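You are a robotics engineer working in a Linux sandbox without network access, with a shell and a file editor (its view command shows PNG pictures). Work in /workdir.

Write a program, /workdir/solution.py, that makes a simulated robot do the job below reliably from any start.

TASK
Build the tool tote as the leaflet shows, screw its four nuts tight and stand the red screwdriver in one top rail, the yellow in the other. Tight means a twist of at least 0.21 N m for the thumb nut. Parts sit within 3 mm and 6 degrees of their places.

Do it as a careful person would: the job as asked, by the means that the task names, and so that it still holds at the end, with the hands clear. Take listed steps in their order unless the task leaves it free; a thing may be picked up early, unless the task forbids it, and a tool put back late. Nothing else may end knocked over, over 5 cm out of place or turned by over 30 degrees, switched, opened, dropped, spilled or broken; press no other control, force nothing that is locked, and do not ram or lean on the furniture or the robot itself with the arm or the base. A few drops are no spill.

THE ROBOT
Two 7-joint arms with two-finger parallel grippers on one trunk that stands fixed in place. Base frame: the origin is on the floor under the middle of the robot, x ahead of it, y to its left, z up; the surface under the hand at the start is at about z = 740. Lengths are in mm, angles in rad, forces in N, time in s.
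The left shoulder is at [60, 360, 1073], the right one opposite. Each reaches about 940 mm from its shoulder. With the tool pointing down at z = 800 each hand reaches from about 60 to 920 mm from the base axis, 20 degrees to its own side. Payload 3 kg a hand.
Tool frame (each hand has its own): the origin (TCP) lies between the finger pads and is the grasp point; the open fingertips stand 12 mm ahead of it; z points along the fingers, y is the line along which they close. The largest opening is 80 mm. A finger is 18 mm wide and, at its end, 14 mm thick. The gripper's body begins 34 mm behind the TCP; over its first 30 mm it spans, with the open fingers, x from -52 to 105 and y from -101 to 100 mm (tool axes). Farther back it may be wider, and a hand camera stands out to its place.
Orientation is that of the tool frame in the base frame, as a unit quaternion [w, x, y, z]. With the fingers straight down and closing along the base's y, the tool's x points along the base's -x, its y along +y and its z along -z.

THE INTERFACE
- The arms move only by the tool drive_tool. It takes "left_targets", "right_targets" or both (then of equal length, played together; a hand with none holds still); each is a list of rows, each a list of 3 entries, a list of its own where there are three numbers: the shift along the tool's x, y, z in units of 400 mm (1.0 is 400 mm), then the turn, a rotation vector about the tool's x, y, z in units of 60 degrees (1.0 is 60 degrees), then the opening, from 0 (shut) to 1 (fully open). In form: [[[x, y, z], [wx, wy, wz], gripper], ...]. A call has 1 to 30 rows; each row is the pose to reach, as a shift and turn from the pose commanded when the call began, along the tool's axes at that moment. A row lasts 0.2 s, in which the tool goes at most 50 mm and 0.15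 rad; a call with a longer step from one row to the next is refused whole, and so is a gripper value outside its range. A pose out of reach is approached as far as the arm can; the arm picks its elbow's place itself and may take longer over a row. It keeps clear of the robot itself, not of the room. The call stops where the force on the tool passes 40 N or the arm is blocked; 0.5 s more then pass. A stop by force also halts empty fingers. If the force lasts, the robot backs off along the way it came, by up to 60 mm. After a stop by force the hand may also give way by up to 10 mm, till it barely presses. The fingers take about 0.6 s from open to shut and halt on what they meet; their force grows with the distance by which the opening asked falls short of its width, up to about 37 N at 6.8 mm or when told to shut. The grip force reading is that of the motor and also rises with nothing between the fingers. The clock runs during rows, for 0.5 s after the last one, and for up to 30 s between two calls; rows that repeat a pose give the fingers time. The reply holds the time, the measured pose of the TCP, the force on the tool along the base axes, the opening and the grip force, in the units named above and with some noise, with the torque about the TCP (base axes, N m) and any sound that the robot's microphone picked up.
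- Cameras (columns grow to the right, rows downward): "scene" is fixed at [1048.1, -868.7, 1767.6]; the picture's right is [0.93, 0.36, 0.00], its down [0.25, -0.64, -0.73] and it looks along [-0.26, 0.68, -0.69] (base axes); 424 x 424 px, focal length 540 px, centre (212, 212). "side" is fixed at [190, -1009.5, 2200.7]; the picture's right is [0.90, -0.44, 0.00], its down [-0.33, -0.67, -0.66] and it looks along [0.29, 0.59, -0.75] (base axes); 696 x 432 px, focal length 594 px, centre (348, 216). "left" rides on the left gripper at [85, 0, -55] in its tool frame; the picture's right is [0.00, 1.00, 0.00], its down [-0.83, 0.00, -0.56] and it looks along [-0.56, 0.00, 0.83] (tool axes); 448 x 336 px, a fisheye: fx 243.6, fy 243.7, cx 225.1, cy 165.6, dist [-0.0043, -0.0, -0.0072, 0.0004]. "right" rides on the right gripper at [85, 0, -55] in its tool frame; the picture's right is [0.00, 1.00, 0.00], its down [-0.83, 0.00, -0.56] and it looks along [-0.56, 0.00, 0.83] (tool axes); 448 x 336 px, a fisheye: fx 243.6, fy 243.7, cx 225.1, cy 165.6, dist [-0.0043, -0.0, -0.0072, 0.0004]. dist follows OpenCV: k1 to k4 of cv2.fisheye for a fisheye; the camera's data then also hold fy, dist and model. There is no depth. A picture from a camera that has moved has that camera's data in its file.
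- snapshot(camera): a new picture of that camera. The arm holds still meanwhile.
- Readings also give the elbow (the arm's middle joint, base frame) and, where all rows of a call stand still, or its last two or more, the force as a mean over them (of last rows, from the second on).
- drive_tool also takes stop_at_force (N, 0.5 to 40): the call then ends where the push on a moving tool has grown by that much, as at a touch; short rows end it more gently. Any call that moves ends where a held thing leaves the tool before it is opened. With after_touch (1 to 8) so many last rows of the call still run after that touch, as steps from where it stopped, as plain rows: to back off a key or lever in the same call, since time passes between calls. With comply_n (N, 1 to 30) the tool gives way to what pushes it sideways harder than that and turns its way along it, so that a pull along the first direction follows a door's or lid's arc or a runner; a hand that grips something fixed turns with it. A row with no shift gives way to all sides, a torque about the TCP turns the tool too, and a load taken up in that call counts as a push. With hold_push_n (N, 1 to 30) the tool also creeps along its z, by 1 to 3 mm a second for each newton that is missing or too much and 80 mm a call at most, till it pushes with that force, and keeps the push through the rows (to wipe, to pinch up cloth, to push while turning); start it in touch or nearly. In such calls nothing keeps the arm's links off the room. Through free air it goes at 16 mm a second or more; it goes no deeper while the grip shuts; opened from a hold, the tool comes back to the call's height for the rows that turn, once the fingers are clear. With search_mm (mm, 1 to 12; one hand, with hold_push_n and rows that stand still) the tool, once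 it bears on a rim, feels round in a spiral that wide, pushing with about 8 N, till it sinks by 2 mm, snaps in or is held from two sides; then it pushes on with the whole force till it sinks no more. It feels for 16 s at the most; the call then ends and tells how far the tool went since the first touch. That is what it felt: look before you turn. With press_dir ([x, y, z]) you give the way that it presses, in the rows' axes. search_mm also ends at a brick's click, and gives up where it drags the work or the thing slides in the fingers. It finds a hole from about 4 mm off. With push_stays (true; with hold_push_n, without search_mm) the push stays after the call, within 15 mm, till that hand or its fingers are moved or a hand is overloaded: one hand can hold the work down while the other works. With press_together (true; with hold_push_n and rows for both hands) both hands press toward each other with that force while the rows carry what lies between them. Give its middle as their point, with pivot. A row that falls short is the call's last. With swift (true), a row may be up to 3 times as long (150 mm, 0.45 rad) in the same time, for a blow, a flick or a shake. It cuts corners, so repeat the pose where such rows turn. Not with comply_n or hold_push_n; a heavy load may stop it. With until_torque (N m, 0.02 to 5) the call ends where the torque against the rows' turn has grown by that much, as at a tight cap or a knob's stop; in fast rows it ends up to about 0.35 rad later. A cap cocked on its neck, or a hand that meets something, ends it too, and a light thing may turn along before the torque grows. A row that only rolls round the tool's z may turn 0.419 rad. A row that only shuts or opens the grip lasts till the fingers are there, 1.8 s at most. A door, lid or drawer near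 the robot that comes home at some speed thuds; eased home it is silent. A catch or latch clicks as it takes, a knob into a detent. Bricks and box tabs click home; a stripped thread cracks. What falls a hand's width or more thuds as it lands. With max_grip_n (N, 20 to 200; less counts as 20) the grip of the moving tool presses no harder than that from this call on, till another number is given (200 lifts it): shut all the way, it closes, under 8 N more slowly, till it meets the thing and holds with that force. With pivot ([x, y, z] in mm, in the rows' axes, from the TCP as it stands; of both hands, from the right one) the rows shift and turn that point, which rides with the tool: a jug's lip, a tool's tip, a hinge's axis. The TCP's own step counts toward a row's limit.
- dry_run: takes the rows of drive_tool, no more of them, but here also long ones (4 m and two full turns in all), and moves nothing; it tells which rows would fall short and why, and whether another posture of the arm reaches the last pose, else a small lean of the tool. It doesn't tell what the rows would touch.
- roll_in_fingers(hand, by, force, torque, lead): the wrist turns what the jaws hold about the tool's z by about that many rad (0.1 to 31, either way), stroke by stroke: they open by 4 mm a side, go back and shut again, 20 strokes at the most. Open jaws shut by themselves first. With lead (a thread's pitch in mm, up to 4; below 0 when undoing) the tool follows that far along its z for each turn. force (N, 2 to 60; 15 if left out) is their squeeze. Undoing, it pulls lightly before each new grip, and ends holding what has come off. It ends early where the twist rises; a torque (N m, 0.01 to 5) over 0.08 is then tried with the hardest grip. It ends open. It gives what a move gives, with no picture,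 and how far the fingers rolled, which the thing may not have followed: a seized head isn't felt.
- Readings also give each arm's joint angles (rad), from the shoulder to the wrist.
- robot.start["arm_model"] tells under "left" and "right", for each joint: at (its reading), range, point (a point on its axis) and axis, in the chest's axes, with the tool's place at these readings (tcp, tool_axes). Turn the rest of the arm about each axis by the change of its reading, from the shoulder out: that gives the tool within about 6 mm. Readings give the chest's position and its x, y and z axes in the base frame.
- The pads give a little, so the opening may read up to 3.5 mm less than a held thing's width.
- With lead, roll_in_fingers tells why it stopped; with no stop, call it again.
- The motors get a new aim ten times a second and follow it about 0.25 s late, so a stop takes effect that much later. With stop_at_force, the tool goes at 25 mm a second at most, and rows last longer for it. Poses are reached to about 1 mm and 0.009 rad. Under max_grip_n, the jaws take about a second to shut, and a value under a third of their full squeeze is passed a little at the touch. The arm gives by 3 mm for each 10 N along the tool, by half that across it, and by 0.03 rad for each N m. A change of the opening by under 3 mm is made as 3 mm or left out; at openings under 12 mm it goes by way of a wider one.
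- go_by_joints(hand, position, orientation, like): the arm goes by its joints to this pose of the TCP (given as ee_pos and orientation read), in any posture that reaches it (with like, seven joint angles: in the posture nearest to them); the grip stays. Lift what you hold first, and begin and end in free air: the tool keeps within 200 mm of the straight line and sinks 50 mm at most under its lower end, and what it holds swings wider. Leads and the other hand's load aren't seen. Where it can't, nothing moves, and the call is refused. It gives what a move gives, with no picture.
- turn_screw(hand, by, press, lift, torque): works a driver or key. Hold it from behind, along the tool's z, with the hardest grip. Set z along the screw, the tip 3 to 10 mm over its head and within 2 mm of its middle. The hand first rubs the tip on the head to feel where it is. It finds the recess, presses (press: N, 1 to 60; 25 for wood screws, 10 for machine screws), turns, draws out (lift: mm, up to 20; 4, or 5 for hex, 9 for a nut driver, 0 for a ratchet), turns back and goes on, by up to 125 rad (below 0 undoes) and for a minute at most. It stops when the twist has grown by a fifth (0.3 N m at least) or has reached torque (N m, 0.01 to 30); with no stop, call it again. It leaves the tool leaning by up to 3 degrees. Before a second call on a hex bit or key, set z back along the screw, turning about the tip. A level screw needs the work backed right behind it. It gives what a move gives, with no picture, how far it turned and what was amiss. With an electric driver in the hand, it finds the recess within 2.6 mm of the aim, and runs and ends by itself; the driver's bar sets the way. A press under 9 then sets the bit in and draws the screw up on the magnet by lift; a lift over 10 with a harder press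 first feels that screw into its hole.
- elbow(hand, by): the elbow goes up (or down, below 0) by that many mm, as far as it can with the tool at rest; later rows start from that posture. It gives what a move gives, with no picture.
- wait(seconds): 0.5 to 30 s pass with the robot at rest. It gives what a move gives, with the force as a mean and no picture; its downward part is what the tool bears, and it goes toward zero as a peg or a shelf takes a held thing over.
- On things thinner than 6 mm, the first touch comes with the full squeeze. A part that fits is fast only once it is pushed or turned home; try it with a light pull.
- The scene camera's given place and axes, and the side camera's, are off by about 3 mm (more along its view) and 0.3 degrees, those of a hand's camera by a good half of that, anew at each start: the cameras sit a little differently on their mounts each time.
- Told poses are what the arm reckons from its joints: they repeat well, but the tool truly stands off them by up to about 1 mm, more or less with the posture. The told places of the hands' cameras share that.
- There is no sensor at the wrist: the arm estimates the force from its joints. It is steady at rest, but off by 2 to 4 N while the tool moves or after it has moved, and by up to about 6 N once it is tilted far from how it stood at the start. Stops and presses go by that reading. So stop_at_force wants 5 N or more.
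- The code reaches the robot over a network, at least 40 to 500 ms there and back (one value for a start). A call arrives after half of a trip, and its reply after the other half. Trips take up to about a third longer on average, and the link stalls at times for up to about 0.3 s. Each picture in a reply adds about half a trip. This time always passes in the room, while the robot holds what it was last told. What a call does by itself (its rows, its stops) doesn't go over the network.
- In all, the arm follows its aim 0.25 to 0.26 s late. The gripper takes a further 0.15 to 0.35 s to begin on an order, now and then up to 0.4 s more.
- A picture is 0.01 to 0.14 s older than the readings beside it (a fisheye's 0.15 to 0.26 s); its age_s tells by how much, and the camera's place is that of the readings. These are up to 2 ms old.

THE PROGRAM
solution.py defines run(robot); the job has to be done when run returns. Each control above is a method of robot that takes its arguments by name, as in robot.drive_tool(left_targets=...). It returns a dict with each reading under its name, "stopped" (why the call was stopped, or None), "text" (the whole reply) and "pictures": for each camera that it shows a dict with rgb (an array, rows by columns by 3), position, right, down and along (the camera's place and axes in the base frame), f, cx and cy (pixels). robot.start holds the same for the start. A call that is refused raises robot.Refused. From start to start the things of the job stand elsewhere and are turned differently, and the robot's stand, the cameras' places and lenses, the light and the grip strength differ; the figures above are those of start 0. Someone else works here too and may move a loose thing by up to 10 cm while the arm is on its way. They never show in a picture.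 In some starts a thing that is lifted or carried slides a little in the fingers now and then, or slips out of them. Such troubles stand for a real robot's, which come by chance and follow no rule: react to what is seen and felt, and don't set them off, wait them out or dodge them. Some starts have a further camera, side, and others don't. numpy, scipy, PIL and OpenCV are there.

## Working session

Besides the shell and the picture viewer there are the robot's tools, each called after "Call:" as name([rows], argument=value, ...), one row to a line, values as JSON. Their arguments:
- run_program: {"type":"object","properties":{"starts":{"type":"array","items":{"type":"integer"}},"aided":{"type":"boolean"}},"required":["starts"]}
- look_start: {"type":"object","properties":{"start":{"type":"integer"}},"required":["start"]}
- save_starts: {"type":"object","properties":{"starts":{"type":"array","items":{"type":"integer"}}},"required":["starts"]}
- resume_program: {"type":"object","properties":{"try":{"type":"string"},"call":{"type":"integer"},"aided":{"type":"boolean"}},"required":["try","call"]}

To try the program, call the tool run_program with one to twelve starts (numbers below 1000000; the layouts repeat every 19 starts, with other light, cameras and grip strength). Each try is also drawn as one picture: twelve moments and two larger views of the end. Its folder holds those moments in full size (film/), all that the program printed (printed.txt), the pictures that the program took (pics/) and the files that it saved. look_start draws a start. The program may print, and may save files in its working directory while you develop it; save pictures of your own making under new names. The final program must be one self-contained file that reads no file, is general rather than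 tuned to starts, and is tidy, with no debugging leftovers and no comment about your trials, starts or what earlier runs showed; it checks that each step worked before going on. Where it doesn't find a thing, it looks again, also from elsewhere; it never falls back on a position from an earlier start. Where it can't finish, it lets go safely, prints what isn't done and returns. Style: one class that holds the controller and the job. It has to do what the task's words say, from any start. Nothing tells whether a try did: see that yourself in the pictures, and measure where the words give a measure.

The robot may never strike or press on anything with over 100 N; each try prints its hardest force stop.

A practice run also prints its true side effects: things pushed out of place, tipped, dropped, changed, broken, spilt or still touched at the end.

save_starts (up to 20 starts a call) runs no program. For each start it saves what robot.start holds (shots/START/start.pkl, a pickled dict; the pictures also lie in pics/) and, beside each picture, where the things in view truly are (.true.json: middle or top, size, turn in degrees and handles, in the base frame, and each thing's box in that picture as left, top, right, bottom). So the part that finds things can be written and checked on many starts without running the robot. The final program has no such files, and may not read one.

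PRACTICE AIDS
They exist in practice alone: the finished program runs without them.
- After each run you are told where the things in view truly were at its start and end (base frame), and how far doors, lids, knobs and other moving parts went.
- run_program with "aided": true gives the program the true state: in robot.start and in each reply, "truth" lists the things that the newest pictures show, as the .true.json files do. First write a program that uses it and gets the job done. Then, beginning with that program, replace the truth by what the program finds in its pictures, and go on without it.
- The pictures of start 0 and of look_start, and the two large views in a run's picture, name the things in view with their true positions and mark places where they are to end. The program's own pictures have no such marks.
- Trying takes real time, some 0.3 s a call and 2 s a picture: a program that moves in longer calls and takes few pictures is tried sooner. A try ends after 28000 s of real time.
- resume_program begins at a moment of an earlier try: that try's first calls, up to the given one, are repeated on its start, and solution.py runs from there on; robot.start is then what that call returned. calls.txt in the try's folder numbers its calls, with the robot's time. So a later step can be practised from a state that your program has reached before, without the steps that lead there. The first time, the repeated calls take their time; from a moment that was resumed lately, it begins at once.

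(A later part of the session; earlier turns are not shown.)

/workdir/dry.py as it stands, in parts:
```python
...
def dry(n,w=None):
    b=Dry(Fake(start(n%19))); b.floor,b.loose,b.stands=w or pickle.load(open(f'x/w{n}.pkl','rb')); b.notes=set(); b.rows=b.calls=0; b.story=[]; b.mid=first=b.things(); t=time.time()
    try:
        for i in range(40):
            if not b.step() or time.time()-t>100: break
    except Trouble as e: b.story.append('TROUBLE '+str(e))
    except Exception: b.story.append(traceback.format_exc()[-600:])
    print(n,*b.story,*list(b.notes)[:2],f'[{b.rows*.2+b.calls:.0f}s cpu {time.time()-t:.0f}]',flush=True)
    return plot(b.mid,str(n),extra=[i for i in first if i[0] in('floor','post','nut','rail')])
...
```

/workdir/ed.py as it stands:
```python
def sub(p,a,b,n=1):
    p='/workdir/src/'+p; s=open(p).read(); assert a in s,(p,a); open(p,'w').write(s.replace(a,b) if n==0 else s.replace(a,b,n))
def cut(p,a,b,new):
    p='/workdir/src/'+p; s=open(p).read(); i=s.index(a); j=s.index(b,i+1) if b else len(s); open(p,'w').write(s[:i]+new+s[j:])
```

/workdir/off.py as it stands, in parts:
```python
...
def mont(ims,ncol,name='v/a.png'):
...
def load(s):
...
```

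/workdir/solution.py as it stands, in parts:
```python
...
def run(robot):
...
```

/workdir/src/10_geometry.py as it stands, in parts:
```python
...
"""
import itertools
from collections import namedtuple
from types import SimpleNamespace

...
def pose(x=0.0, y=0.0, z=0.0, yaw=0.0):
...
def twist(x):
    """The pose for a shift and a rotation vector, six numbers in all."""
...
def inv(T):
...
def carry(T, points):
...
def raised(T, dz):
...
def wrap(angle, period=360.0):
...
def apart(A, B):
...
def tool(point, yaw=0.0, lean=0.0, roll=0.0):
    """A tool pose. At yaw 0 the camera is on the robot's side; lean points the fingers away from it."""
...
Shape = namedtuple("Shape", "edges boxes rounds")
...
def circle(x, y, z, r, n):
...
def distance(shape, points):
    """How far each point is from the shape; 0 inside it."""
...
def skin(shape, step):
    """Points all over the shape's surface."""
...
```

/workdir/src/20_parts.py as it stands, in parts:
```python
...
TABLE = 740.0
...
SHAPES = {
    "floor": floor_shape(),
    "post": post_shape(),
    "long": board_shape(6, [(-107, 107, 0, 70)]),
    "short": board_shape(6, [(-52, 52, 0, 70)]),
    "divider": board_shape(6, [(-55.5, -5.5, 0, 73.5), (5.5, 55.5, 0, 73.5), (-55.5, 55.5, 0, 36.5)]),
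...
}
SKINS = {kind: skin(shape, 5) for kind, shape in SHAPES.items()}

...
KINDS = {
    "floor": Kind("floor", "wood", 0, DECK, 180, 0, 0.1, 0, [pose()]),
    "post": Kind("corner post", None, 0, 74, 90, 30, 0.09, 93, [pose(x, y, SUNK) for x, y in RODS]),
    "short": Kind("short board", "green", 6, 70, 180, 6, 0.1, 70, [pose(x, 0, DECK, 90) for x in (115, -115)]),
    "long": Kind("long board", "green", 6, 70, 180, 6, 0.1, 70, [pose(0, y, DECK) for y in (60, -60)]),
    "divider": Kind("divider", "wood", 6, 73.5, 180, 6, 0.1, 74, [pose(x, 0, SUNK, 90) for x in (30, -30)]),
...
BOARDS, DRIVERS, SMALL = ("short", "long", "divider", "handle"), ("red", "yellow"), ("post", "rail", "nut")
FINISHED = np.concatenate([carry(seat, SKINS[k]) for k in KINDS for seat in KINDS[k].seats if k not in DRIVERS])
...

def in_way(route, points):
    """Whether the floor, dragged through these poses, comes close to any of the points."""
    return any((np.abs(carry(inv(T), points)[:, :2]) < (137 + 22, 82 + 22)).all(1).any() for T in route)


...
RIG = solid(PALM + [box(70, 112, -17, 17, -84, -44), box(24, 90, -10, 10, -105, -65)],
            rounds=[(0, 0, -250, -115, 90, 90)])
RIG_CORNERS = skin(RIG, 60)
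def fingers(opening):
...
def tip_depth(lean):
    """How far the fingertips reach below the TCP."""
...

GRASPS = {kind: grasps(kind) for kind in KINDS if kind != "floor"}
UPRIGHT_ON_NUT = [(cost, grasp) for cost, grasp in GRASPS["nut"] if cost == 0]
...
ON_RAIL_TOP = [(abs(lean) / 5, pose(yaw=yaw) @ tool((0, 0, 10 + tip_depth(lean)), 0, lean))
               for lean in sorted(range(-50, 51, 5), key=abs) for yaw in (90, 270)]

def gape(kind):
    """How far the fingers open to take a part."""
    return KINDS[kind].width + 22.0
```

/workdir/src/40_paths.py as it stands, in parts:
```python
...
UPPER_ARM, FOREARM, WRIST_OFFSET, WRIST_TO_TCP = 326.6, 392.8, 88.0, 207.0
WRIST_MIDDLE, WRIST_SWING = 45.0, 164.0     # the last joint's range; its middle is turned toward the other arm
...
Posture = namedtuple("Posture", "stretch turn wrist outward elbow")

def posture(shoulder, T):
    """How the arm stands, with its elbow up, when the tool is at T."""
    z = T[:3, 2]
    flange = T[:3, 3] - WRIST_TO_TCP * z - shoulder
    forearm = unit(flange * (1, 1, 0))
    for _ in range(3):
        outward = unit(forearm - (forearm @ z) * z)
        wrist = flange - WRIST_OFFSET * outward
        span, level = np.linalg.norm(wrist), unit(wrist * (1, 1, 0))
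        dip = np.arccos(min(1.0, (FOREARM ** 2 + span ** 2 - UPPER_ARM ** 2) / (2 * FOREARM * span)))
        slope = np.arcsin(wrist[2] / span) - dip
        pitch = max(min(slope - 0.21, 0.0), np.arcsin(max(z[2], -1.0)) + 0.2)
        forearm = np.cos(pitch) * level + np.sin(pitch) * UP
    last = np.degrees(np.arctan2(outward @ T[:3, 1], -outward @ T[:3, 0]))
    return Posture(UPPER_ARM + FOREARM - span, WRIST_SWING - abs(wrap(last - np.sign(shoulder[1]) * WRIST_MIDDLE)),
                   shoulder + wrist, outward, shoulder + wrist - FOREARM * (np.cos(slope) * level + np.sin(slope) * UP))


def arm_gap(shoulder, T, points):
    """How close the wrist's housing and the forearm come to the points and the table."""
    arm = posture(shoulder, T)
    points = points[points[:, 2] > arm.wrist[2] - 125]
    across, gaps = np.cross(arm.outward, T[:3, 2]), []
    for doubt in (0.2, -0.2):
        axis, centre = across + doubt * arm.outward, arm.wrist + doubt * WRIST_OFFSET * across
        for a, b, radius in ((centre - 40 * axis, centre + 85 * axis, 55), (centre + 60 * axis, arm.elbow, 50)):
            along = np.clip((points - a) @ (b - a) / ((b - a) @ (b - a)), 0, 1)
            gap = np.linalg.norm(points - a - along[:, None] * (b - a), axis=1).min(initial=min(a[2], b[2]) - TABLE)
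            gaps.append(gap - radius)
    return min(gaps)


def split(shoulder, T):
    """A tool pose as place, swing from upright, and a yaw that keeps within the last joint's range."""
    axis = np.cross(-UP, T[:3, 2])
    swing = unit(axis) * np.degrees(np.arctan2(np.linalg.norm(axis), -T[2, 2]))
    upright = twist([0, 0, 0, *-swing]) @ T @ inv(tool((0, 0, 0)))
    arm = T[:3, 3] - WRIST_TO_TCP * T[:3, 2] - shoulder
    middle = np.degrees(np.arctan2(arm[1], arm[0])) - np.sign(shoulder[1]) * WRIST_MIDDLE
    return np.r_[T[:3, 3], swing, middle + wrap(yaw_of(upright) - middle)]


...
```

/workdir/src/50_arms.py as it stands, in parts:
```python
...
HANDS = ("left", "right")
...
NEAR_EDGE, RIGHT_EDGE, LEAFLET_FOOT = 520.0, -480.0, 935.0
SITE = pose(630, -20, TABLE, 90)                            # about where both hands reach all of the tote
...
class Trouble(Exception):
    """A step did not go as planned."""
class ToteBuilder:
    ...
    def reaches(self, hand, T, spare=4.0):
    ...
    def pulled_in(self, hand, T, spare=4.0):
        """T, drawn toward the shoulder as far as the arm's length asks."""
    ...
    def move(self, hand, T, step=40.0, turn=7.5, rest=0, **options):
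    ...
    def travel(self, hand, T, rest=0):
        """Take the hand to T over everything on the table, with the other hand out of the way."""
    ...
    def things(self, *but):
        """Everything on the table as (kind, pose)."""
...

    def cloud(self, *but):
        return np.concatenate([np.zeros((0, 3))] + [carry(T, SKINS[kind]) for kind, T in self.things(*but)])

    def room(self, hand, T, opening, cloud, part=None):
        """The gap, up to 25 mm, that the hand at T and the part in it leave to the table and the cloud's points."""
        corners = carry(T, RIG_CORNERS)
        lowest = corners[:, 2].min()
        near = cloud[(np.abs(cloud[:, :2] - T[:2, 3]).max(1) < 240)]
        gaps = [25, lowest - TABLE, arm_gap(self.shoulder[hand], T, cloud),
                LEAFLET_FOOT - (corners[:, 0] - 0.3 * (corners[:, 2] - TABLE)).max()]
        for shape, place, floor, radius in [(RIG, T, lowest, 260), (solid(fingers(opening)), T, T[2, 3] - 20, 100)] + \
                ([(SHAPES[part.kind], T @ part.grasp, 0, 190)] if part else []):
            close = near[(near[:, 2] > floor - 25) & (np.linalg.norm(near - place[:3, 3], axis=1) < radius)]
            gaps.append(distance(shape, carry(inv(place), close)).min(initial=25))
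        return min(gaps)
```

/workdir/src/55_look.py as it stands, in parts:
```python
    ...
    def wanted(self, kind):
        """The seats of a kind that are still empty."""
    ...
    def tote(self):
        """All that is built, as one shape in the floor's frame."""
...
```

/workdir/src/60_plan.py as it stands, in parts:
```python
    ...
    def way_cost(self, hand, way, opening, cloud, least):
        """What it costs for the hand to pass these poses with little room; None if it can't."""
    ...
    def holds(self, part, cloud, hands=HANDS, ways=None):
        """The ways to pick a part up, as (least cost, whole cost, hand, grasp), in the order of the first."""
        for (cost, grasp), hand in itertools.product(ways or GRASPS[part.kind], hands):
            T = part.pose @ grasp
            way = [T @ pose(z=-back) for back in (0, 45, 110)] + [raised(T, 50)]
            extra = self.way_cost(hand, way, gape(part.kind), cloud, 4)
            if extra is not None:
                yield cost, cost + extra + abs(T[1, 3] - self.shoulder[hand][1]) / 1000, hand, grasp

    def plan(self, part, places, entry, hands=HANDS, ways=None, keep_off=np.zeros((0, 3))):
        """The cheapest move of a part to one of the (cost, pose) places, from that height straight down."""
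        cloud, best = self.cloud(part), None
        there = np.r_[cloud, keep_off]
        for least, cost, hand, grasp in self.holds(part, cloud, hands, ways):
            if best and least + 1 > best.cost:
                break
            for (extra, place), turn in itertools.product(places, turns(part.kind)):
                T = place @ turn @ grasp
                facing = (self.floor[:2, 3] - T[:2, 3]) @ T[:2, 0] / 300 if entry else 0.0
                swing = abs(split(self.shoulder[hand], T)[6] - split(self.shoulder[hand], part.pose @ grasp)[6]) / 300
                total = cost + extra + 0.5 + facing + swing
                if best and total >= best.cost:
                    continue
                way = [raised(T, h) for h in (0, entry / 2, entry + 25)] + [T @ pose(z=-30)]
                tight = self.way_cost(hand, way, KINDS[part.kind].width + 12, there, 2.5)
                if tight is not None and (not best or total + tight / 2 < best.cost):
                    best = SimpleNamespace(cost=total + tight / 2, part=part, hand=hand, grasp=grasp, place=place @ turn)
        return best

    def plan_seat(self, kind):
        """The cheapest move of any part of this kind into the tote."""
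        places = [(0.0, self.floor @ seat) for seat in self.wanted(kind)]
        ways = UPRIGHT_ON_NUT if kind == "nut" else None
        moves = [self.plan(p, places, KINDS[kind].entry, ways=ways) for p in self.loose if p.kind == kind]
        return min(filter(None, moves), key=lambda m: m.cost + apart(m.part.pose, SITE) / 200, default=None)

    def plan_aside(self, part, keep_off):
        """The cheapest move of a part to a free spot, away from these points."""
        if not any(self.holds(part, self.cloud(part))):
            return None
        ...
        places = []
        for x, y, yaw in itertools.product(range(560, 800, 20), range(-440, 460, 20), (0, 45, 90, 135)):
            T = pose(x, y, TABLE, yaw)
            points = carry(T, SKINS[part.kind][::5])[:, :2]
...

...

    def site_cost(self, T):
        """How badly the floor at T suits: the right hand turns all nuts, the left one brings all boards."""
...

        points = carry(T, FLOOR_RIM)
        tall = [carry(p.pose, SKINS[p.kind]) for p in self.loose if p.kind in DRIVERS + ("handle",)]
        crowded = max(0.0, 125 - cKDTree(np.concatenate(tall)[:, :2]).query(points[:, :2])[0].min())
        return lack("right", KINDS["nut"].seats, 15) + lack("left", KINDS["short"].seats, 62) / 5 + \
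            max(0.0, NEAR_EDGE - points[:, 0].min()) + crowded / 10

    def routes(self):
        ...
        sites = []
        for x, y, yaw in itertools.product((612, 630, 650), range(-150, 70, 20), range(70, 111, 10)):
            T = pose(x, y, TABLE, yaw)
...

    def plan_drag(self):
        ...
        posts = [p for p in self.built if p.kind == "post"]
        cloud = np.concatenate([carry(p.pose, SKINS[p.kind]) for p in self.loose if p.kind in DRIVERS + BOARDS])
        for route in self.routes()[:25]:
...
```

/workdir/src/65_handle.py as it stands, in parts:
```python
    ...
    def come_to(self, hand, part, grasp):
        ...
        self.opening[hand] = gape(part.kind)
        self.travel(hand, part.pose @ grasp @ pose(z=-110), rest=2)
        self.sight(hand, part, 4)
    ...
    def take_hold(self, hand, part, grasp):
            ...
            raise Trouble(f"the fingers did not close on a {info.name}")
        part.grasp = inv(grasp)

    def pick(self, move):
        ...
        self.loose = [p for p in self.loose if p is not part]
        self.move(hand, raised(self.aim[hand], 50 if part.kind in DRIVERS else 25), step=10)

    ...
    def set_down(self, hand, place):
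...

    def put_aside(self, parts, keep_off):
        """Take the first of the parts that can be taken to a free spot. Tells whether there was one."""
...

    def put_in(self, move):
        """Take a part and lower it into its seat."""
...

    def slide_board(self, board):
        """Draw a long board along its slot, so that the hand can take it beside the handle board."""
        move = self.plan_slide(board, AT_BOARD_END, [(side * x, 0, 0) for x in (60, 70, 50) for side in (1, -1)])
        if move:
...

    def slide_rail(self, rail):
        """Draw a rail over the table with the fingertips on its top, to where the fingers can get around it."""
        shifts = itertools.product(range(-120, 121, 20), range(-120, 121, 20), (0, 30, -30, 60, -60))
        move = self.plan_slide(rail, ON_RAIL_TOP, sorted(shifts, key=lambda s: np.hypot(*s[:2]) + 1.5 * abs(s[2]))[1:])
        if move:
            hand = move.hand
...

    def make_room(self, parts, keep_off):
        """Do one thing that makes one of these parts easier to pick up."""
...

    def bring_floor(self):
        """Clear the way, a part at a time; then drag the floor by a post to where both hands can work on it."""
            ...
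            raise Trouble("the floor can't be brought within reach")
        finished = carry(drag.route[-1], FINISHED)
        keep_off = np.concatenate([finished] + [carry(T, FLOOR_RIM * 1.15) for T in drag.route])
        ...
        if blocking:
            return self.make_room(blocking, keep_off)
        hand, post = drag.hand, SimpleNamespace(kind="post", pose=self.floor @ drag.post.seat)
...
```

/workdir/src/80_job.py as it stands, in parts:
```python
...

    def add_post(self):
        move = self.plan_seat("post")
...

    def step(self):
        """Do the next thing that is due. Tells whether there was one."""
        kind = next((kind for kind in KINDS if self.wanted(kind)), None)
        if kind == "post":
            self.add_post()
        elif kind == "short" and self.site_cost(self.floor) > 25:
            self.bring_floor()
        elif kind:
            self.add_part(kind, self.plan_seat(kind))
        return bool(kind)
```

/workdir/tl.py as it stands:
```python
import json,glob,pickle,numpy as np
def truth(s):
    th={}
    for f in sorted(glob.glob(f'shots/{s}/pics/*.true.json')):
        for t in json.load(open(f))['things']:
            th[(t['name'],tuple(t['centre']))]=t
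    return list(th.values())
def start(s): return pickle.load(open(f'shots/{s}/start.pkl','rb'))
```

```bash
cd /workdir && cat x/o1 x/o2; pkill -f dry.py
```

```text
0 poR poL poR/5 poL/10 slide-raL20/10 raR> DRAG(630,10,100|4) shL shL loL slide-loL60/0 loL diL diL haL raR slide-raX TROUBLE a top rail can't be reached [465s cpu 8]
1 poR poR poL raR>/15$7 nuR> DRAG(612,-30,90|0) poL/35$9 shL shL loL slide-loL60/10 loL diL diL haL raR raR nuR nuR nuR>/5 nuR TROUBLE a thumb nut can't be reached [576s cpu 42]
2 poR poL poR> raR>/15$9 DRAG(630,-50,100|0) poR poR shL shL loL slide-loL60/0 loL diL diL haL raR raR>/5$7 raR nuR nuR nuR>/15$5 nuR>/15$6 nuR nuR>/10 nuR reR/5 yeR/10 [750s cpu 64]
3 poR poR slide-raR20/0 raR> DRAG(650,-10,-70|0) poR poR/25$7 shL shL loL slide-loL60/0 loL diL diL haL/4$5 raR raR nuR nuR nuR nuR reR/10 yeR/10 [613s cpu 98]
4 poR poR slide-raL20/0 slide-raL20/0 slide-raL20/0 slide-raL20/0 slide-raL20/0 slide-raL20/0 slide-raL20/0 raR> DRAG(650,10,110|0) poR poR shL shL loL slide-loL60/10 loL diL diL haL raR raR$4 nuR [593s cpu 109]
5 poR poL nuR> nuR> slide-raR45/30 raR> DRAG(630,10,100|0) poR poR shL shL loL slide-loL60/10 loL diL diL haL raR raR>/10$7 raR nuR [578s cpu 102]
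6 poL poR poR raR> nuR> nuR> DRAG(612,-10,90|0) poR shL shL loL slide-loL60/10 loL diL diL haL raR slide-raL45/15 raR/5$4 nuR nuR nuR [638s cpu 102]
10 poR poR/10 raR> raR>$6 nuR> DRAG(612,-30,90|0) poR poR shL shL loL slide-loL60/10 loL diL diL TROUBLE a handle board can't be reached [417s cpu 36]
11 poR poR raR>$6 DRAG(630,-30,80|0) poR poR shL shL loL slide-loL60/10 loL diL diL haL raR raR nuR nuR nuR>/20$7 nuR nuR>/15$4 nuR>/5 nuR reR/5 yeR/15 [665s cpu 46]
12 poR poR/5 raR> DRAG(650,10,110|0) poR poR/15$5 shL shL loL slide-loL60/10 loL diL diL haL raR raR nuR nuR nuR nuR>/15$6 nuR reR/20$5 yeR/20$5 [628s cpu 86]
13 poR poR DRAG(612,10,90|0) poR poR/20$6 shL shL loL slide-loL60/0 loL diL diL haL raR raR nuR nuR nuR nuR reR/25$8 yeR/20$5 [581s cpu 76]
14 poL poR poR raR>$6 DRAG(630,-70,80|0) poR shL shL loL slide-loL60/10 loL diL diL haL raR>/5$6 raR> raR raR>$5 raR>$5 raR>$5 raR>$5 raR>$5 raR>$5 raR>$5 raR>$5 raR>$5 raR>$5 raR>$5 raR>$5 raR>$5 raR>$5 raR>$5 raR>$5 raR>$5 raR>$5 raR>$5 raR>$5 raR>$5 raR>$5 raR>$5 [976s cpu 79]
15 poR poR poR DRAG(612,10,-90|0) poR/20$6 shL shL loL slide-loL60/10 loL diL diL haL/5 raR raR nuR nuR nuR nuR reR/25$6 yeR/30$8 [571s cpu 91]
16 poR poR nuR>/40$13 slide-raR20/0 slide-raR20/0 slide-raR20/0 slide-raR20/0 slide-raR20/0 slide-raR20/0 slide-raR20/0 slide-raR20/0 slide-raR20/0 slide-raR20/0 slide-raR20/0 slide-raR20/0 slide-raR20/0 slide-raR20/0 slide-raR20/0 slide-raR20/0 slide-raR20/0 slide-raR20/0 slide-raR20/0 slide-raR20/0 slide-raR20/0 slide-raR20/0 slide-raR20/0 slide-raR20/0 slide-raR20/0 slide-raR20/0 slide-raR20/0 [448s cpu 100]
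```

```bash
cd /workdir && python - <<'E'
from ed import *
cut('40_paths.py','def posture','def split','''def posture(shoulder, T):
    """How the arm stands, with its elbow up, when the tool is at T."""
    zx, zy, zz = T[:3, 2].tolist()
    flange = x, y, z = (T[:3, 3] - WRIST_TO_TCP * T[:3, 2] - shoulder).tolist()
    pitch, least = 0.0, math.asin(max(zz, -1.0)) + 0.2
    for _ in range(3):
        flat = math.cos(pitch) / math.hypot(x, y)
        along = flat * (x * zx + y * zy) + math.sin(pitch) * zz
        outward = flat * x - along * zx, flat * y - along * zy, math.sin(pitch) - along * zz
        scale = WRIST_OFFSET / math.hypot(*outward)
        x, y, z = (f - scale * o for f, o in zip(flange, outward))
        span = math.hypot(x, y, z)
        dip = math.acos(min(1.0, (FOREARM ** 2 + span ** 2 - UPPER_ARM ** 2) / (2 * FOREARM * span)))
        slope = math.asin(z / span) - dip
        pitch = max(min(slope - 0.21, 0.0), least)
    outward, flat = np.array(outward) * scale / WRIST_OFFSET, math.cos(slope) / math.hypot(x, y)
    last = math.degrees(math.atan2(outward @ T[:3, 1], -outward @ T[:3, 0]))
    wrist = shoulder + (x, y, z)
    return Posture(UPPER_ARM + FOREARM - span, WRIST_SWING - abs(wrap(last - math.copysign(WRIST_MIDDLE, shoulder[1]))),
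                   wrist, outward, wrist - FOREARM * np.array([flat * x, flat * y, math.sin(slope)]))


def arm_gap(shoulder, T, points):
    """How close the wrist's housing and the forearm come to the points and the table."""
    arm = posture(shoulder, T)
    points = above(points, arm.wrist[2] - 125)
    across, gaps = np.cross(arm.outward, T[:3, 2]), []
    for doubt in (0.15, -0.15):
        axis, centre = across + doubt * arm.outward, arm.wrist + doubt * WRIST_OFFSET * across
        for a, b, radius in ((centre - 40 * axis, centre + 97 * axis, 57), (centre + 60 * axis, arm.elbow, 50)):
            along = np.clip((points - a) @ (b - a) / ((b - a) @ (b - a)), 0, 1)
            gap = np.linalg.norm(points - a - along[:, None] * (b - a), axis=1).min(initial=min(a[2], b[2]) - TABLE)
            gaps.append(gap - radius)
    return min(gaps)


def heap(*clouds):
    """Point clouds as one, the lowest points first."""
    points = np.concatenate([np.zeros((0, 3)), *clouds])
    return points[np.argsort(points[:, 2])]


def above(points, z):
    return points[np.searchsorted(points[:, 2], z):]


''')
sub('10_geometry.py','import itertools\n','import itertools\nimport math\n')
cut('50_arms.py','    def cloud(',None,'''    def cloud(self, *but):
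        return heap(*(carry(T, SKINS[kind]) for kind, T in self.things(*but)))

    def room(self, hand, T, opening, cloud, part=None):
        """The gap, up to 25 mm, that the hand at T and the part in it leave to the table and the cloud's points."""
        corners = carry(T, RIG_CORNERS)
        lowest = corners[:, 2].min()
        gaps = [25, lowest - TABLE, arm_gap(self.shoulder[hand], T, cloud),
                LEAFLET_FOOT - (corners[:, 0] - 0.3 * (corners[:, 2] - TABLE)).max()]
        bodies = [(RIG, T, lowest), (Shape((), np.array(fingers(opening)), ()), T, T[2, 3] - 20)]
        if part:
            bodies.append((SHAPES[part.kind], T @ part.grasp, carry(T @ part.grasp, SKINS[part.kind])[:, 2].min()))
        for shape, place, bottom in bodies:
            points = carry(inv(place), above(cloud, bottom - 25))
            reach = np.abs(shape.boxes).max((0, 1), initial=40) + 25
            gaps.append(distance(shape, points[(np.abs(points[:, :2]) < reach[:2]).all(1)]).min(initial=25))
        return min(gaps)

''')
sub('20_parts.py','''SKINS = {kind: skin(shape, 5) for kind, shape in SHAPES.items()}''','''SKINS = {kind: skin(shape, 15 if kind == "rack" else 7) for kind, shape in SHAPES.items()}''')
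sub('60_plan.py','there = np.r_[cloud, keep_off]','there = heap(cloud, keep_off)')
sub('60_plan.py','''cloud = np.concatenate([carry(p.pose, SKINS[p.kind]) for p in self.loose if p.kind in DRIVERS + BOARDS])''','''cloud = heap(*(carry(p.pose, SKINS[p.kind]) for p in self.loose if p.kind in DRIVERS + BOARDS))''')
sub('65_handle.py','finished = carry(drag.route[-1], FINISHED)','finished = heap(carry(drag.route[-1], FINISHED))')
cut('20_parts.py','    rolls = ','GRASPS = ','''    tilts = (0, 2, -2, 4, -4, 6, -6, 8, -8) if kind == "handle" else (0,)
    found = []
    for (rank, (x, z)), lean, tilt in itertools.product(enumerate(holds), range(-55, 56, 5), tilts):
        grasp = tool((x, 0, max(z, tip_depth(lean) + 1.5)), 0, lean)
        if distance(RIG, carry(inv(grasp), SKINS[kind])).min() > 3:
            cost = rank + abs(lean) / (5 if lean > 0 else 4) + abs(tilt)
            found += [(cost, twist([0, 0, 0, tilt, 0, 0]) @ pose(yaw=yaw) @ grasp)
                      for yaw in range(0, 360, min(KINDS[kind].turn, 180) or 15)]
    return sorted(found, key=lambda g: g[0])


def squared(grasp):
    """A grasp as it is once the pads have tilted the board to lie flat between them."""
    return twist([0, 0, 0, -np.degrees(np.arcsin(grasp[2, 1])) * np.sign(grasp[1, 1]), 0, 0]) @ grasp


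''')
sub('20_parts.py','return KINDS[kind].width + 22.0','return KINDS[kind].width + (52.0 if kind == "handle" else 22.0)')
sub('60_plan.py','T = place @ turn @ grasp','T = place @ turn @ held')
sub('60_plan.py','''                break
            for (extra''','''                break
            held, first = squared(grasp), split(self.shoulder[hand], part.pose @ grasp)[6]
            for (extra''')
sub('60_plan.py','''                swing = abs(split(self.shoulder[hand], T)[6] - split(self.shoulder[hand], part.pose @ grasp)[6]) / 300
                total = cost + extra + 0.5 + facing + swing
                if best and total >= best.cost:
                    continue
''','''                total = cost + extra + 0.5 + facing
                if (best and total >= best.cost) or not self.reaches(hand, T):
                    continue
                total += abs(split(self.shoulder[hand], T)[6] - first) / 300
                if best and total >= best.cost:
                    continue
''')
sub('60_plan.py','''            way = [T @ pose(z=-back) for back in (0, 45, 110)] + [raised(T, 50)]
''','''            if not self.reaches(hand, T):
                continue
            way = [T, T @ pose(z=-45), self.pulled_in(hand, T @ pose(z=-110), 6), raised(T, lift(part.kind))]
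''')
sub('20_parts.py','def gape','''def lift(kind):
    """How far a part is raised before it is carried off."""
    return 50.0 if kind in DRIVERS else 22.0


def gape''')
sub('65_handle.py','self.travel(hand, part.pose @ grasp @ pose(z=-110), rest=2)','self.travel(hand, self.pulled_in(hand, part.pose @ grasp @ pose(z=-110), 6), rest=2)')
sub('65_handle.py','part.grasp = inv(grasp)','part.grasp = inv(squared(grasp))')
sub('65_handle.py','''self.move(hand, raised(self.aim[hand], 50 if part.kind in DRIVERS else 25), step=10)''','''self.move(hand, self.aim[hand] @ part.grasp @ pose(z=lift(part.kind)) @ inv(part.grasp), step=10)''')
sub('60_plan.py','itertools.product((612, 630, 650), range(-150, 70, 20), range(70, 111, 10))','itertools.product((612, 630, 650, 670), range(-150, 70, 20), range(0, 180, 10))')
sub('60_plan.py','range(560, 800, 20)','range(560, 850, 20)')
E
cat > t.py <<'E'
from dry import *
import cProfile,pstats
cProfile.run('dry(3)','/tmp/p'); pstats.Stats('/tmp/p').sort_stats('cumtime').print_stats(22)
E
OMP_NUM_THREADS=1 python t.py | cut -c1-150 | grep -v '^$' | head -32
```

```text
3 poR poR slide-raR20/0 raR> DRAG(650,-10,-70|0) poR poR/25$7 shL shL loL slide-loL60/0 loL diL diL haL raR raR nuR nuR nuR nuR reR/10 yeR/10 [614s cp
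Thu Dec 24 09:03:59 2026    /tmp/p
         16045901 function calls (15961766 primitive calls) in 17.050 seconds
   Ordered by: cumulative time
   List reduced from 253 to 22 due to restriction <22>
   ncalls  tottime  percall  cumtime  percall filename:lineno(function)
        1    0.000    0.000   17.056   17.056 {built-in method builtins.exec}
        1    0.000    0.000   17.056   17.056 <string>:1(<module>)
        1    0.000    0.000   17.056   17.056 /workdir/dry.py:25(dry)
       24    0.000    0.000   17.053    0.711 <string>:1300(step)
       43    0.096    0.002   12.511    0.291 <string>:999(plan)
       23    0.001    0.000   12.415    0.540 <string>:1022(plan_seat)
     8485    0.033    0.000   11.817    0.001 <string>:977(way_cost)
    25494    1.334    0.000   11.172    0.000 <string>:803(room)
        7    0.000    0.000    4.479    0.640 <string>:1285(add_post)
        3    0.001    0.000    4.051    1.350 <string>:1252(bring_floor)
    25494    1.181    0.000    3.649    0.000 <string>:631(arm_gap)
    51555    1.966    0.000    3.434    0.000 <string>:142(distance)
   663866    3.266    0.000    3.266    0.000 {method 'reduce' of 'numpy.ufunc' objects}
        3    0.002    0.001    2.516    0.839 <string>:1109(plan_drag)
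        3    0.302    0.101    2.496    0.832 <string>:1082(routes)
    98829    1.751    0.000    2.492    0.000 <string>:609(posture)
      376    0.013    0.000    2.221    0.006 <string>:988(holds)
     8355    0.007    0.000    1.687    0.000 {built-in method builtins.any}
     2337    0.385    0.000    1.413    0.001 <string>:1070(site_cost)
    50607    0.029    0.000    1.294    0.000 <string>:720(reaches)
    99237    0.032    0.000    1.177    0.000 {method 'all' of 'numpy.ndarray' objects}
```

```bash
cd /workdir && python - <<'E'
from ed import *
cut('60_plan.py','    def plan_seat','    def site_cost','''    def plan_seat(self, part):
        """The cheapest move of a part into the tote."""
        places = [(0.0, self.floor @ seat) for seat in self.wanted(part.kind)]
        return self.plan(part, places, KINDS[part.kind].entry, ways=UPRIGHT_ON_NUT if part.kind == "nut" else None)

    def handy(self, part, keep_off, hands=HANDS):
        """Whether a part could be picked up with little lean if these points were in the way too."""
        ways = [way for way in GRASPS[part.kind] if way[0] < (1 if part.kind == "nut" else 5)]
        return any(self.holds(part, heap(self.cloud(part), keep_off), hands, ways))

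    def if_at(self, part, place, test):
        """What the test would say of the part if it stood at that place."""
        was, part.pose = part.pose, place
        answer = test(part)
        part.pose = was
        return answer

    def plan_aside(self, part, keep_off, good):
        """The cheapest move of a part to a free spot that passes the test, away from these points."""
        if not any(self.holds(part, self.cloud(part))):
            return None
        tree = cKDTree(np.r_[self.cloud(part), keep_off][:, :2])
        rim, places = footprint(part.kind), []
        for x, y, yaw in itertools.product(range(550, 860, 20), range(-450, 460, 20),
                                           range(0, KINDS[part.kind].turn or 1, 45)):
            T = pose(x, y, TABLE, yaw)
            points = carry(T, rim)[:, :2]
            gap = tree.query(points, distance_upper_bound=60)[0].min()
            if gap > 20 and (points > (NEAR_EDGE + 10, RIGHT_EDGE + 10)).all() and points[:, 0].max() < LEAFLET_FOOT - 20:
                places.append((max(0, 50 - gap) / 15 + apart(T, part.pose) / 400 + max(0, y + 150) / 200, T))
        places = (p for p in sorted(places, key=lambda p: p[0])[:400] if self.if_at(part, p[1], good))
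        for _ in range(8):
            move = self.plan(part, list(itertools.islice(places, 8)), 0, keep_off=keep_off)
            if move:
                return move
        return None

    def plan_slide(self, part, ways, shifts, good):
        """The first of these slides, as (x, y, yaw) in the part's frame, after which it passes the test."""
        cloud = self.cloud(part)
        around = self.cloud(part, *[p for p in self.stands if p.kind == "rack" and part.kind in BOARDS])
        tree, rim = cKDTree(around[:, :2]), footprint(part.kind)
        slack = min(8.0, tree.query(carry(part.pose, rim)[:, :2])[0].min() - 2)
        starts = list(itertools.islice(self.holds(part, cloud, ways=ways), 8))
        for shift in shifts if starts else ():
            route = [part.pose @ pose(x, y, 0, yaw) for x, y, yaw in np.linspace((0, 0, 0), shift, 9)[1:]]
            rims = np.array([carry(T, rim)[:, :2] for T in route])
            if tree.query(rims)[0].min() < slack or (rims[-1] < (NEAR_EDGE, RIGHT_EDGE)).any():
                continue
            for _, _, hand, grasp in starts:
                if self.way_cost(hand, [T @ grasp for T in route[1::2]], gape(part.kind), cloud, 4) is not None:
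                    if self.if_at(part, route[-1], good):
                        return SimpleNamespace(part=part, hand=hand, grasp=grasp, place=route[-1])
                    break
        return None

''')
sub('20_parts.py','def in_way','''def footprint(kind):
    return SKINS[kind][SKINS[kind][:, 2] == 0]


def in_way''')
cut('65_handle.py','    def put_aside','    def put_in','''    def put_aside(self, parts, keep_off, good=None):
        """Take the first of the parts that can be taken to a free spot. Tells whether there was one."""
        for part in parts:
            move = self.plan_aside(part, keep_off, good or (lambda p: self.handy(p, keep_off, ["right"])))
            if move:
                self.pick(move)
                self.set_down(move.hand, move.place)
                return True
        return False

''')
sub('65_handle.py','def slide_board(self, board):','def slide_board(self, board, good):')
sub('65_handle.py','for side in (1, -1)])','for side in (1, -1)], good)')
sub('65_handle.py','def slide_rail(self, rail):','def slide_rail(self, rail, good):')
sub('65_handle.py','''        shifts = itertools.product(range(-120, 121, 20), range(-120, 121, 20), (0, 30, -30, 60, -60))
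        move = self.plan_slide(rail, ON_RAIL_TOP, sorted(shifts, key=lambda s: np.hypot(*s[:2]) + 1.5 * abs(s[2]))[1:])
''','''        shifts = itertools.product(range(-150, 151, 30), range(-150, 151, 30), (0, 30, -30, 60, -60))
        shifts = sorted(shifts, key=lambda s: np.hypot(*s[:2]) + 1.5 * abs(s[2]))[1:]
        move = self.plan_slide(rail, ON_RAIL_TOP, shifts, good)
''')
cut('65_handle.py','    def make_room','    def bring_floor','''    def make_room(self, parts, keep_off, good):
        """Slide one of the parts to where it passes the test, or else take a neighbour of it away."""
        for part in parts:
            slide = {"long": self.slide_board, "rail": self.slide_rail}.get(part.kind)
            if slide and slide(part, good):
                return
        for part in parts:
            around = carry(part.pose, circle(0, 0, 0, 120, 30) + circle(0, 0, 0, 60, 15))[:, 0]
            near = [p for p in self.loose if p.kind in SMALL and p is not part and apart(p.pose, part.pose) < 150]
            if self.put_aside(sorted(near, key=lambda p: apart(p.pose, part.pose)), np.r_[keep_off, around]):
                return
        raise Trouble(f"a {KINDS[parts[0].kind].name} can't be reached")

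''')
sub('65_handle.py','''            return self.make_room(blocking, keep_off)''','''            return self.make_room(blocking, keep_off, lambda p: not in_way(drag.route, carry(p.pose, SKINS[p.kind]))
                                  or (self.handy(p, NOTHING, ["right"]) and not self.handy_before))''')
sub('65_handle.py','''                                  or (self.handy(p, NOTHING, ["right"]) and not self.handy_before))''','''                                  or self.plan_aside(p, keep_off, lambda q: self.handy(q, keep_off, ["right"])))''')
cut('80_job.py','    def add_post',None,'''    def step(self):
        """Do the next thing that is due. Tells whether there was one."""
        kind = next((kind for kind in KINDS if self.wanted(kind)), None)
        if not kind:
            return False
        parts = [p for p in self.loose if p.kind == kind]
        move = min(filter(None, map(self.plan_seat, parts)), default=None,
                   key=lambda m: m.cost + apart(m.part.pose, SITE) / 200)
        keep_off = carry(self.floor, FINISHED)
        if len(self.built) > 1 and self.site_cost(self.floor) > 25 and not (kind == "post" and move and move.cost < 4):
            self.bring_floor()
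        elif move:
            self.put_in(move)
        elif kind not in SMALL or not self.put_aside(parts, keep_off, self.plan_seat):
            self.make_room(parts, keep_off, self.plan_seat)
        return True

''')
sub('60_plan.py','''        tall = [carry(p.pose, SKINS[p.kind]) for p in self.loose if p.kind in DRIVERS + ("handle",)]
        crowded = max(0.0, 125 - cKDTree(np.concatenate(tall)[:, :2]).query(points[:, :2])[0].min())
''','''        tall = [carry(p.pose, (x, 0, 0)) for p in self.loose if p.kind in DRIVERS + ("handle",)
                for x in ((-60, 0, 60) if p.kind == "handle" else (0,))]
        crowded = max([0.0] + [135 - np.linalg.norm((points - p)[:, :2], axis=1).min() for p in tall])
''')
s=open('dry.py').read()
s=s.replace("for i in range(40):","for i in range(42):").replace("time.time()-t>100","time.time()-t>70").replace("b.story.append('TROUBLE '+str(e))","b.story.append('TROUBLE '+str(e)); b.mid=b.things()")
open('dry.py','w').write(s)
E
timeout 570 bash dry.sh || cat x/o1 x/o2
```

```text
0 poR poL poR/5 poL/10 slide-raL30/15 raR> DRAG(630,10,100|3) shL shL loL slide-loL60/0 loL diL diL haL raR slide-raX TROUBLE a top rail can't be reached [465s cpu 4]
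1 poR poR poL raR>/15$7 nuR> DRAG(612,-30,90|0) poL/35$9 shL shL loL slide-loL60/10 loL diL diL haL raR raR nuR nuR nuR>/5 nuR TROUBLE a thumb nut can't be reached [568s cpu 13]
2 poR poL poR> raR>$5 DRAG(630,-50,100|0) poR poR shL shL loL slide-loL60/0 loL diL diL haL raR raR>/5$6 raR nuR nuR nuR>/15$5 nuR nuR>/15$6 nuR reR/5 yeR/10 [728s cpu 20]
3 poR poR slide-raR30/0 raR> DRAG(650,-10,-70|0) poR poR/25$7 shL shL loL slide-loL60/0 loL diL diL haL raR raR nuR nuR nuR nuR reR/10 yeR/10 [613s cpu 15]
4 poR poR raR> raR> DRAG(650,-50,-110|0) poR poR shL shL loL slide-loL60/10 loL diL diL haL raR raR/35$14 nuR nuR>/15$4 nuR nuR>/15$4 nuR TROUBLE a thumb nut can't be reached REACH right 181 -15 REACH right 245 -8 [608s cpu 25]
5 poR poL nuR> nuR> slide-raR30/10 raR>$4 DRAG(630,10,100|0) poR poR shL shL loL slide-loL60/10 loL diL diL haL raR raR>/10$8 raR nuR nuR nuR>/10$4 nuR nuR>/10$4 nuR reR/10 yeR/20$5 [744s cpu 33]
6 poL poR poR raR> nuR> nuR> raR>/5 DRAG(630,-90,80|0) poR/25$9 shL shL loL slide-loL60/10 loL diL diL haL raR slide-raX nuR> slide-raX TROUBLE a top rail can't be reached [551s cpu 26]
7 poR poR raR> DRAG(630,-90,-100|0) poR poR/15$5 shL shL loL slide-loL60/10 loL diL diL haL raR raR nuR nuR nuR>/15$5 nuR nuR>/10 nuR reR yeR [647s cpu 13]
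8 poR poR poR/5 nuR> nuR> DRAG(630,10,100|0) poR/30$10 shL shL loL slide-loL60/10 loL diL diL haL raR raR/5 nuR nuR nuR nuR reR/35$9 yeR/40$9 [626s cpu 24]
9 poL poR raR> nuR> DRAG(612,30,90|1) poR poR shL shL loL slide-loL60/10 loL diL diL haL raR raR>$5 raR nuR nuR nuL>/20$7 nuR TROUBLE a thumb nut can't be reached [618s cpu 23]
10 poR poR/10 raR> raR>$5 nuR> DRAG(612,-30,90|0) poR poR shL shL loL slide-loL60/10 loL diL diL haL/6$7 raR raR nuR nuR nuR nuL>/50$19 nuR reR yeR/10 [713s cpu 40]
11 poR poR raR>$6 DRAG(630,-30,80|0) poR poR shL shL loL slide-loL60/10 loL diL diL haL raR raR nuR nuR nuR>/15$4 nuR TROUBLE a thumb nut can't be reached [534s cpu 13]
12 poR poR/5 raR> DRAG(650,10,110|0) poR poR/15$5 shL shL loL slide-loL60/10 loL diL diL haL raR raR nuR nuR nuR nuR>/15$6 nuR reR/20$5 yeR/20$5 REACH left -2 108 REACH left -3 108 [629s cpu 18]
13 poR poR DRAG(612,10,90|0) poR poR/20$6 shL shL loL slide-loL60/0 loL diL diL haL raR raR nuR nuR nuR nuR reR/25$8 yeR/20$5 [581s cpu 9]
14 poL poR poR raR>$5 DRAG(630,-70,80|0) poR shL shL loL slide-loL60/10 loL diL diL haL raR raR>/5$5 raR nuR nuR TROUBLE a thumb nut can't be reached [539s cpu 12]
15 poR poR poR DRAG(612,10,-90|0) poR/20$6 shL shL loL slide-loL60/10 loL diL diL haL raR raR nuR nuR nuR nuR reR/25$6 yeR/30$8 [571s cpu 10]
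16 poR poR raR> nuR>/40$15 DRAG(630,-30,80|0) poR poR shL shL loL slide-loL60/10 loL diL diL haL raR raR nuR nuR nuR nuR reR/25$7 yeR/30$7 [643s cpu 16]
17 poR poR nuR> slide-raR90/0 DRAG(650,-90,-110|0) poR poR/10 shL shL loL slide-loL60/10 loL diL diL haL raR raR>/10$7 [454s cpu 71]
18 poR poR poR> raR> nuR> poR> nuR>/20$7 DRAG(650,10,-70|0) poR poR shL shL loL slide-loL60/10 loL diL diL haL raR slide-raX nuR>/5 slide-raX TROUBLE a top rail can't be reached [534s cpu 18]
```

```bash
cd /workdir && python - <<'E'
from off import *
mont([cv2.imread(f'v/d{n}.png') for n in (0,1,4,6,9,11,14,17,18)],3)
E
```

```text
(no output)
```

View /workdir/v/a.png

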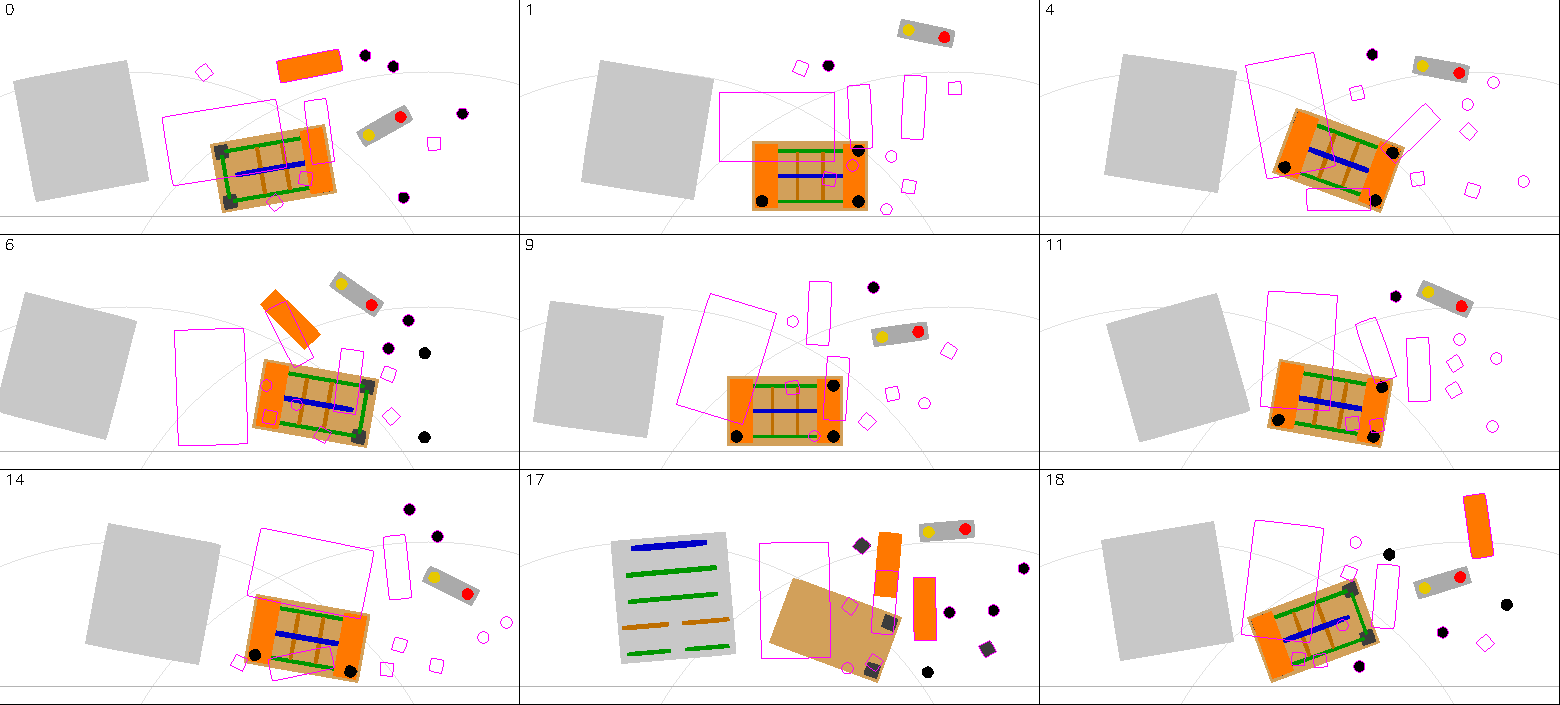

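```bash
cd /workdir && cat > t.py <<'E'
from dry import *
for n in range(19):
    b=load(n); fixed=heap(*(carry(p.pose,SKINS[p.kind]) for p in b.loose+b.stands if p.kind in DRIVERS+('block',)))
    for p in b.loose:
        if p.kind not in SMALL: continue
        if any(h[1]<7 and h[1]-h[0]<1.5 for h in itertools.islice(b.holds(p,fixed),6)): continue
        r=[]
        for ways in (GRASPS[p.kind],)+((ON_RAIL_TOP,) if p.kind=='rail' else ()):
            r=[]
            for c,g in ways:
                T=p.pose@g
                for h in HANDS:
                    if b.reaches(h,T,2):
                        a=posture(b.shoulder[h],T); r.append((round(b.room(h,T,gape(p.kind),fixed),1),round(arm_gap(b.shoulder[h],T,fixed)),h[0],round(np.degrees(np.arccos(-g[2,2]))),round(np.degrees(np.arctan2(T[1,2],T[0,2]))),round(a.stretch),a.wrist.round().tolist()))
            print(n,p.kind,p.pose[:2,3].round(),[q.pose[:2,3].round().tolist() for q in b.loose if q.kind in DRIVERS],*sorted(r,key=lambda x:-x[0])[:2])
E
OMP_NUM_THREADS=1 python t.py | sed 's/np.float64//g'
```

```text
0 rail [874. -76.] [[753.0, -293.0], [710.0, -217.0]]
0 rail [874. -76.] [[753.0, -293.0], [710.0, -217.0]] ((5.9), 6, 'r', 25, 11, 6, [716.0, -127.0, 916.0]) ((5.9), 6, 'r', 25, 11, 6, [716.0, -127.0, 916.0])
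0 nut [ 899. -208.] [[753.0, -293.0], [710.0, -217.0]] ((-14.0), -14, 'r', 20, 0, 2, [748.0, -229.0, 921.0]) ((-15.5), -16, 'r', 20, 15, 3, [749.0, -238.0, 920.0])
0 nut [ 873. -275.] [[753.0, -293.0], [710.0, -217.0]] ((2.8), 3, 'r', 10, -30, 7, [756.0, -274.0, 947.0]) ((0.0), 5, 'r', 10, 0, 12, [751.0, -286.0, 944.0])
1 post [869.  -7.] [[942.0, -349.0], [960.0, -264.0]] (25, 123, 'l', 35, -21, 6, [695.0, 71.0, 926.0]) (25, 105, 'l', 40, -21, 12, [688.0, 77.0, 909.0])
1 nut [874. -73.] [[942.0, -349.0], [960.0, -264.0]] ((23.5), 53, 'r', 35, -15, 5, [706.0, -107.0, 901.0]) ((23.5), 53, 'r', 35, 0, 14, [702.0, -131.0, 888.0])
2 nut [ 884. -401.] [[876.0, -301.0], [878.0, -213.0]] ((17.5), 71, 'r', 35, 30, 39, [719.0, -400.0, 910.0]) ((17.5), 73, 'r', 40, 30, 44, [712.0, -401.0, 902.0])
4 nut [ 835. -419.] [[858.0, -337.0], [874.0, -250.0]] (25, 78, 'r', 30, 30, 75, [685.0, -407.0, 924.0]) ((23.5), 86, 'r', 35, 30, 82, [675.0, -412.0, 915.0])
4 nut [ 902. -130.] [[858.0, -337.0], [874.0, -250.0]] ((3.3), 16, 'r', 45, -15, 6, [721.0, -168.0, 884.0]) ((3.0), 33, 'r', 40, -15, 4, [721.0, -159.0, 886.0])
6 nut [ 827. -312.] [[865.0, -224.0], [915.0, -152.0]] (25, 99, 'r', 15, 30, 69, [696.0, -326.0, 937.0]) (25, 93, 'r', 15, 45, 62, [704.0, -332.0, 943.0])
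6 nut [ 761. -264.] [[865.0, -224.0], [915.0, -152.0]] (25, 142, 'r', 10, 0, 120, [640.0, -280.0, 944.0]) (25, 145, 'r', 10, 15, 120, [640.0, -281.0, 944.0])
8 post [ 901. -133.] [[951.0, -326.0], [953.0, -238.0]] ((17.5), 48, 'r', 55, 20, 32, [688.0, -184.0, 856.0]) ((14.6), 67, 'r', 50, 20, 33, [693.0, -183.0, 874.0])
9 nut [ 906. -180.] [[801.0, -287.0], [789.0, -201.0]] ((0.0), 10, 'r', 40, 15, 21, [710.0, -219.0, 859.0]) ((0.0), 18, 'r', 45, 15, 23, [702.0, -221.0, 841.0])
11 nut [ 885. -186.] [[861.0, -343.0], [896.0, -263.0]] ((11.7), 57, 'r', 35, -30, 16, [723.0, -190.0, 912.0]) ((11.3), 42, 'r', 40, -30, 19, [720.0, -191.0, 908.0])
14 nut [ 633. -489.] [[736.0, -452.0], [775.0, -373.0]] (25, 140, 'r', 10, 0, 236, [516.0, -458.0, 945.0]) (25, 127, 'r', 10, 15, 231, [522.0, -456.0, 948.0])
14 nut [ 669. -545.] [[736.0, -452.0], [775.0, -373.0]] (25, 78, 'r', 10, 15, 184, [559.0, -509.0, 948.0]) (25, 74, 'r', 10, 30, 178, [565.0, -514.0, 952.0])
14 nut [ 937. -314.] [[736.0, -452.0], [775.0, -373.0]] ((-19.1), -19, 'r', 55, 0, 8, [717.0, -329.0, 803.0]) ((-23.9), -23, 'r', 55, -30, 6, [738.0, -299.0, 861.0])
14 nut [ 873. -381.] [[736.0, -452.0], [775.0, -373.0]] ((0.0), 10, 'r', 10, 0, 16, [751.0, -378.0, 944.0]) ((0.0), 8, 'r', 10, 15, 15, [752.0, -383.0, 944.0])
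16 nut [ 902. -118.] [[929.0, -311.0], [929.0, -223.0]] ((11.8), 33, 'r', 40, 0, 8, [716.0, -172.0, 870.0]) ((11.4), 13, 'r', 45, -15, 4, [715.0, -151.0, 876.0])
18 rail [ 898. -383.] [[776.0, -339.0], [750.0, -255.0]] ((0.0), 25, 'r', 0, 8, 5, [765.0, -386.0, 960.0]) ((0.0), 19, 'r', 5, 8, 21, [748.0, -387.0, 953.0])
18 rail [ 898. -383.] [[776.0, -339.0], [750.0, -255.0]]
```

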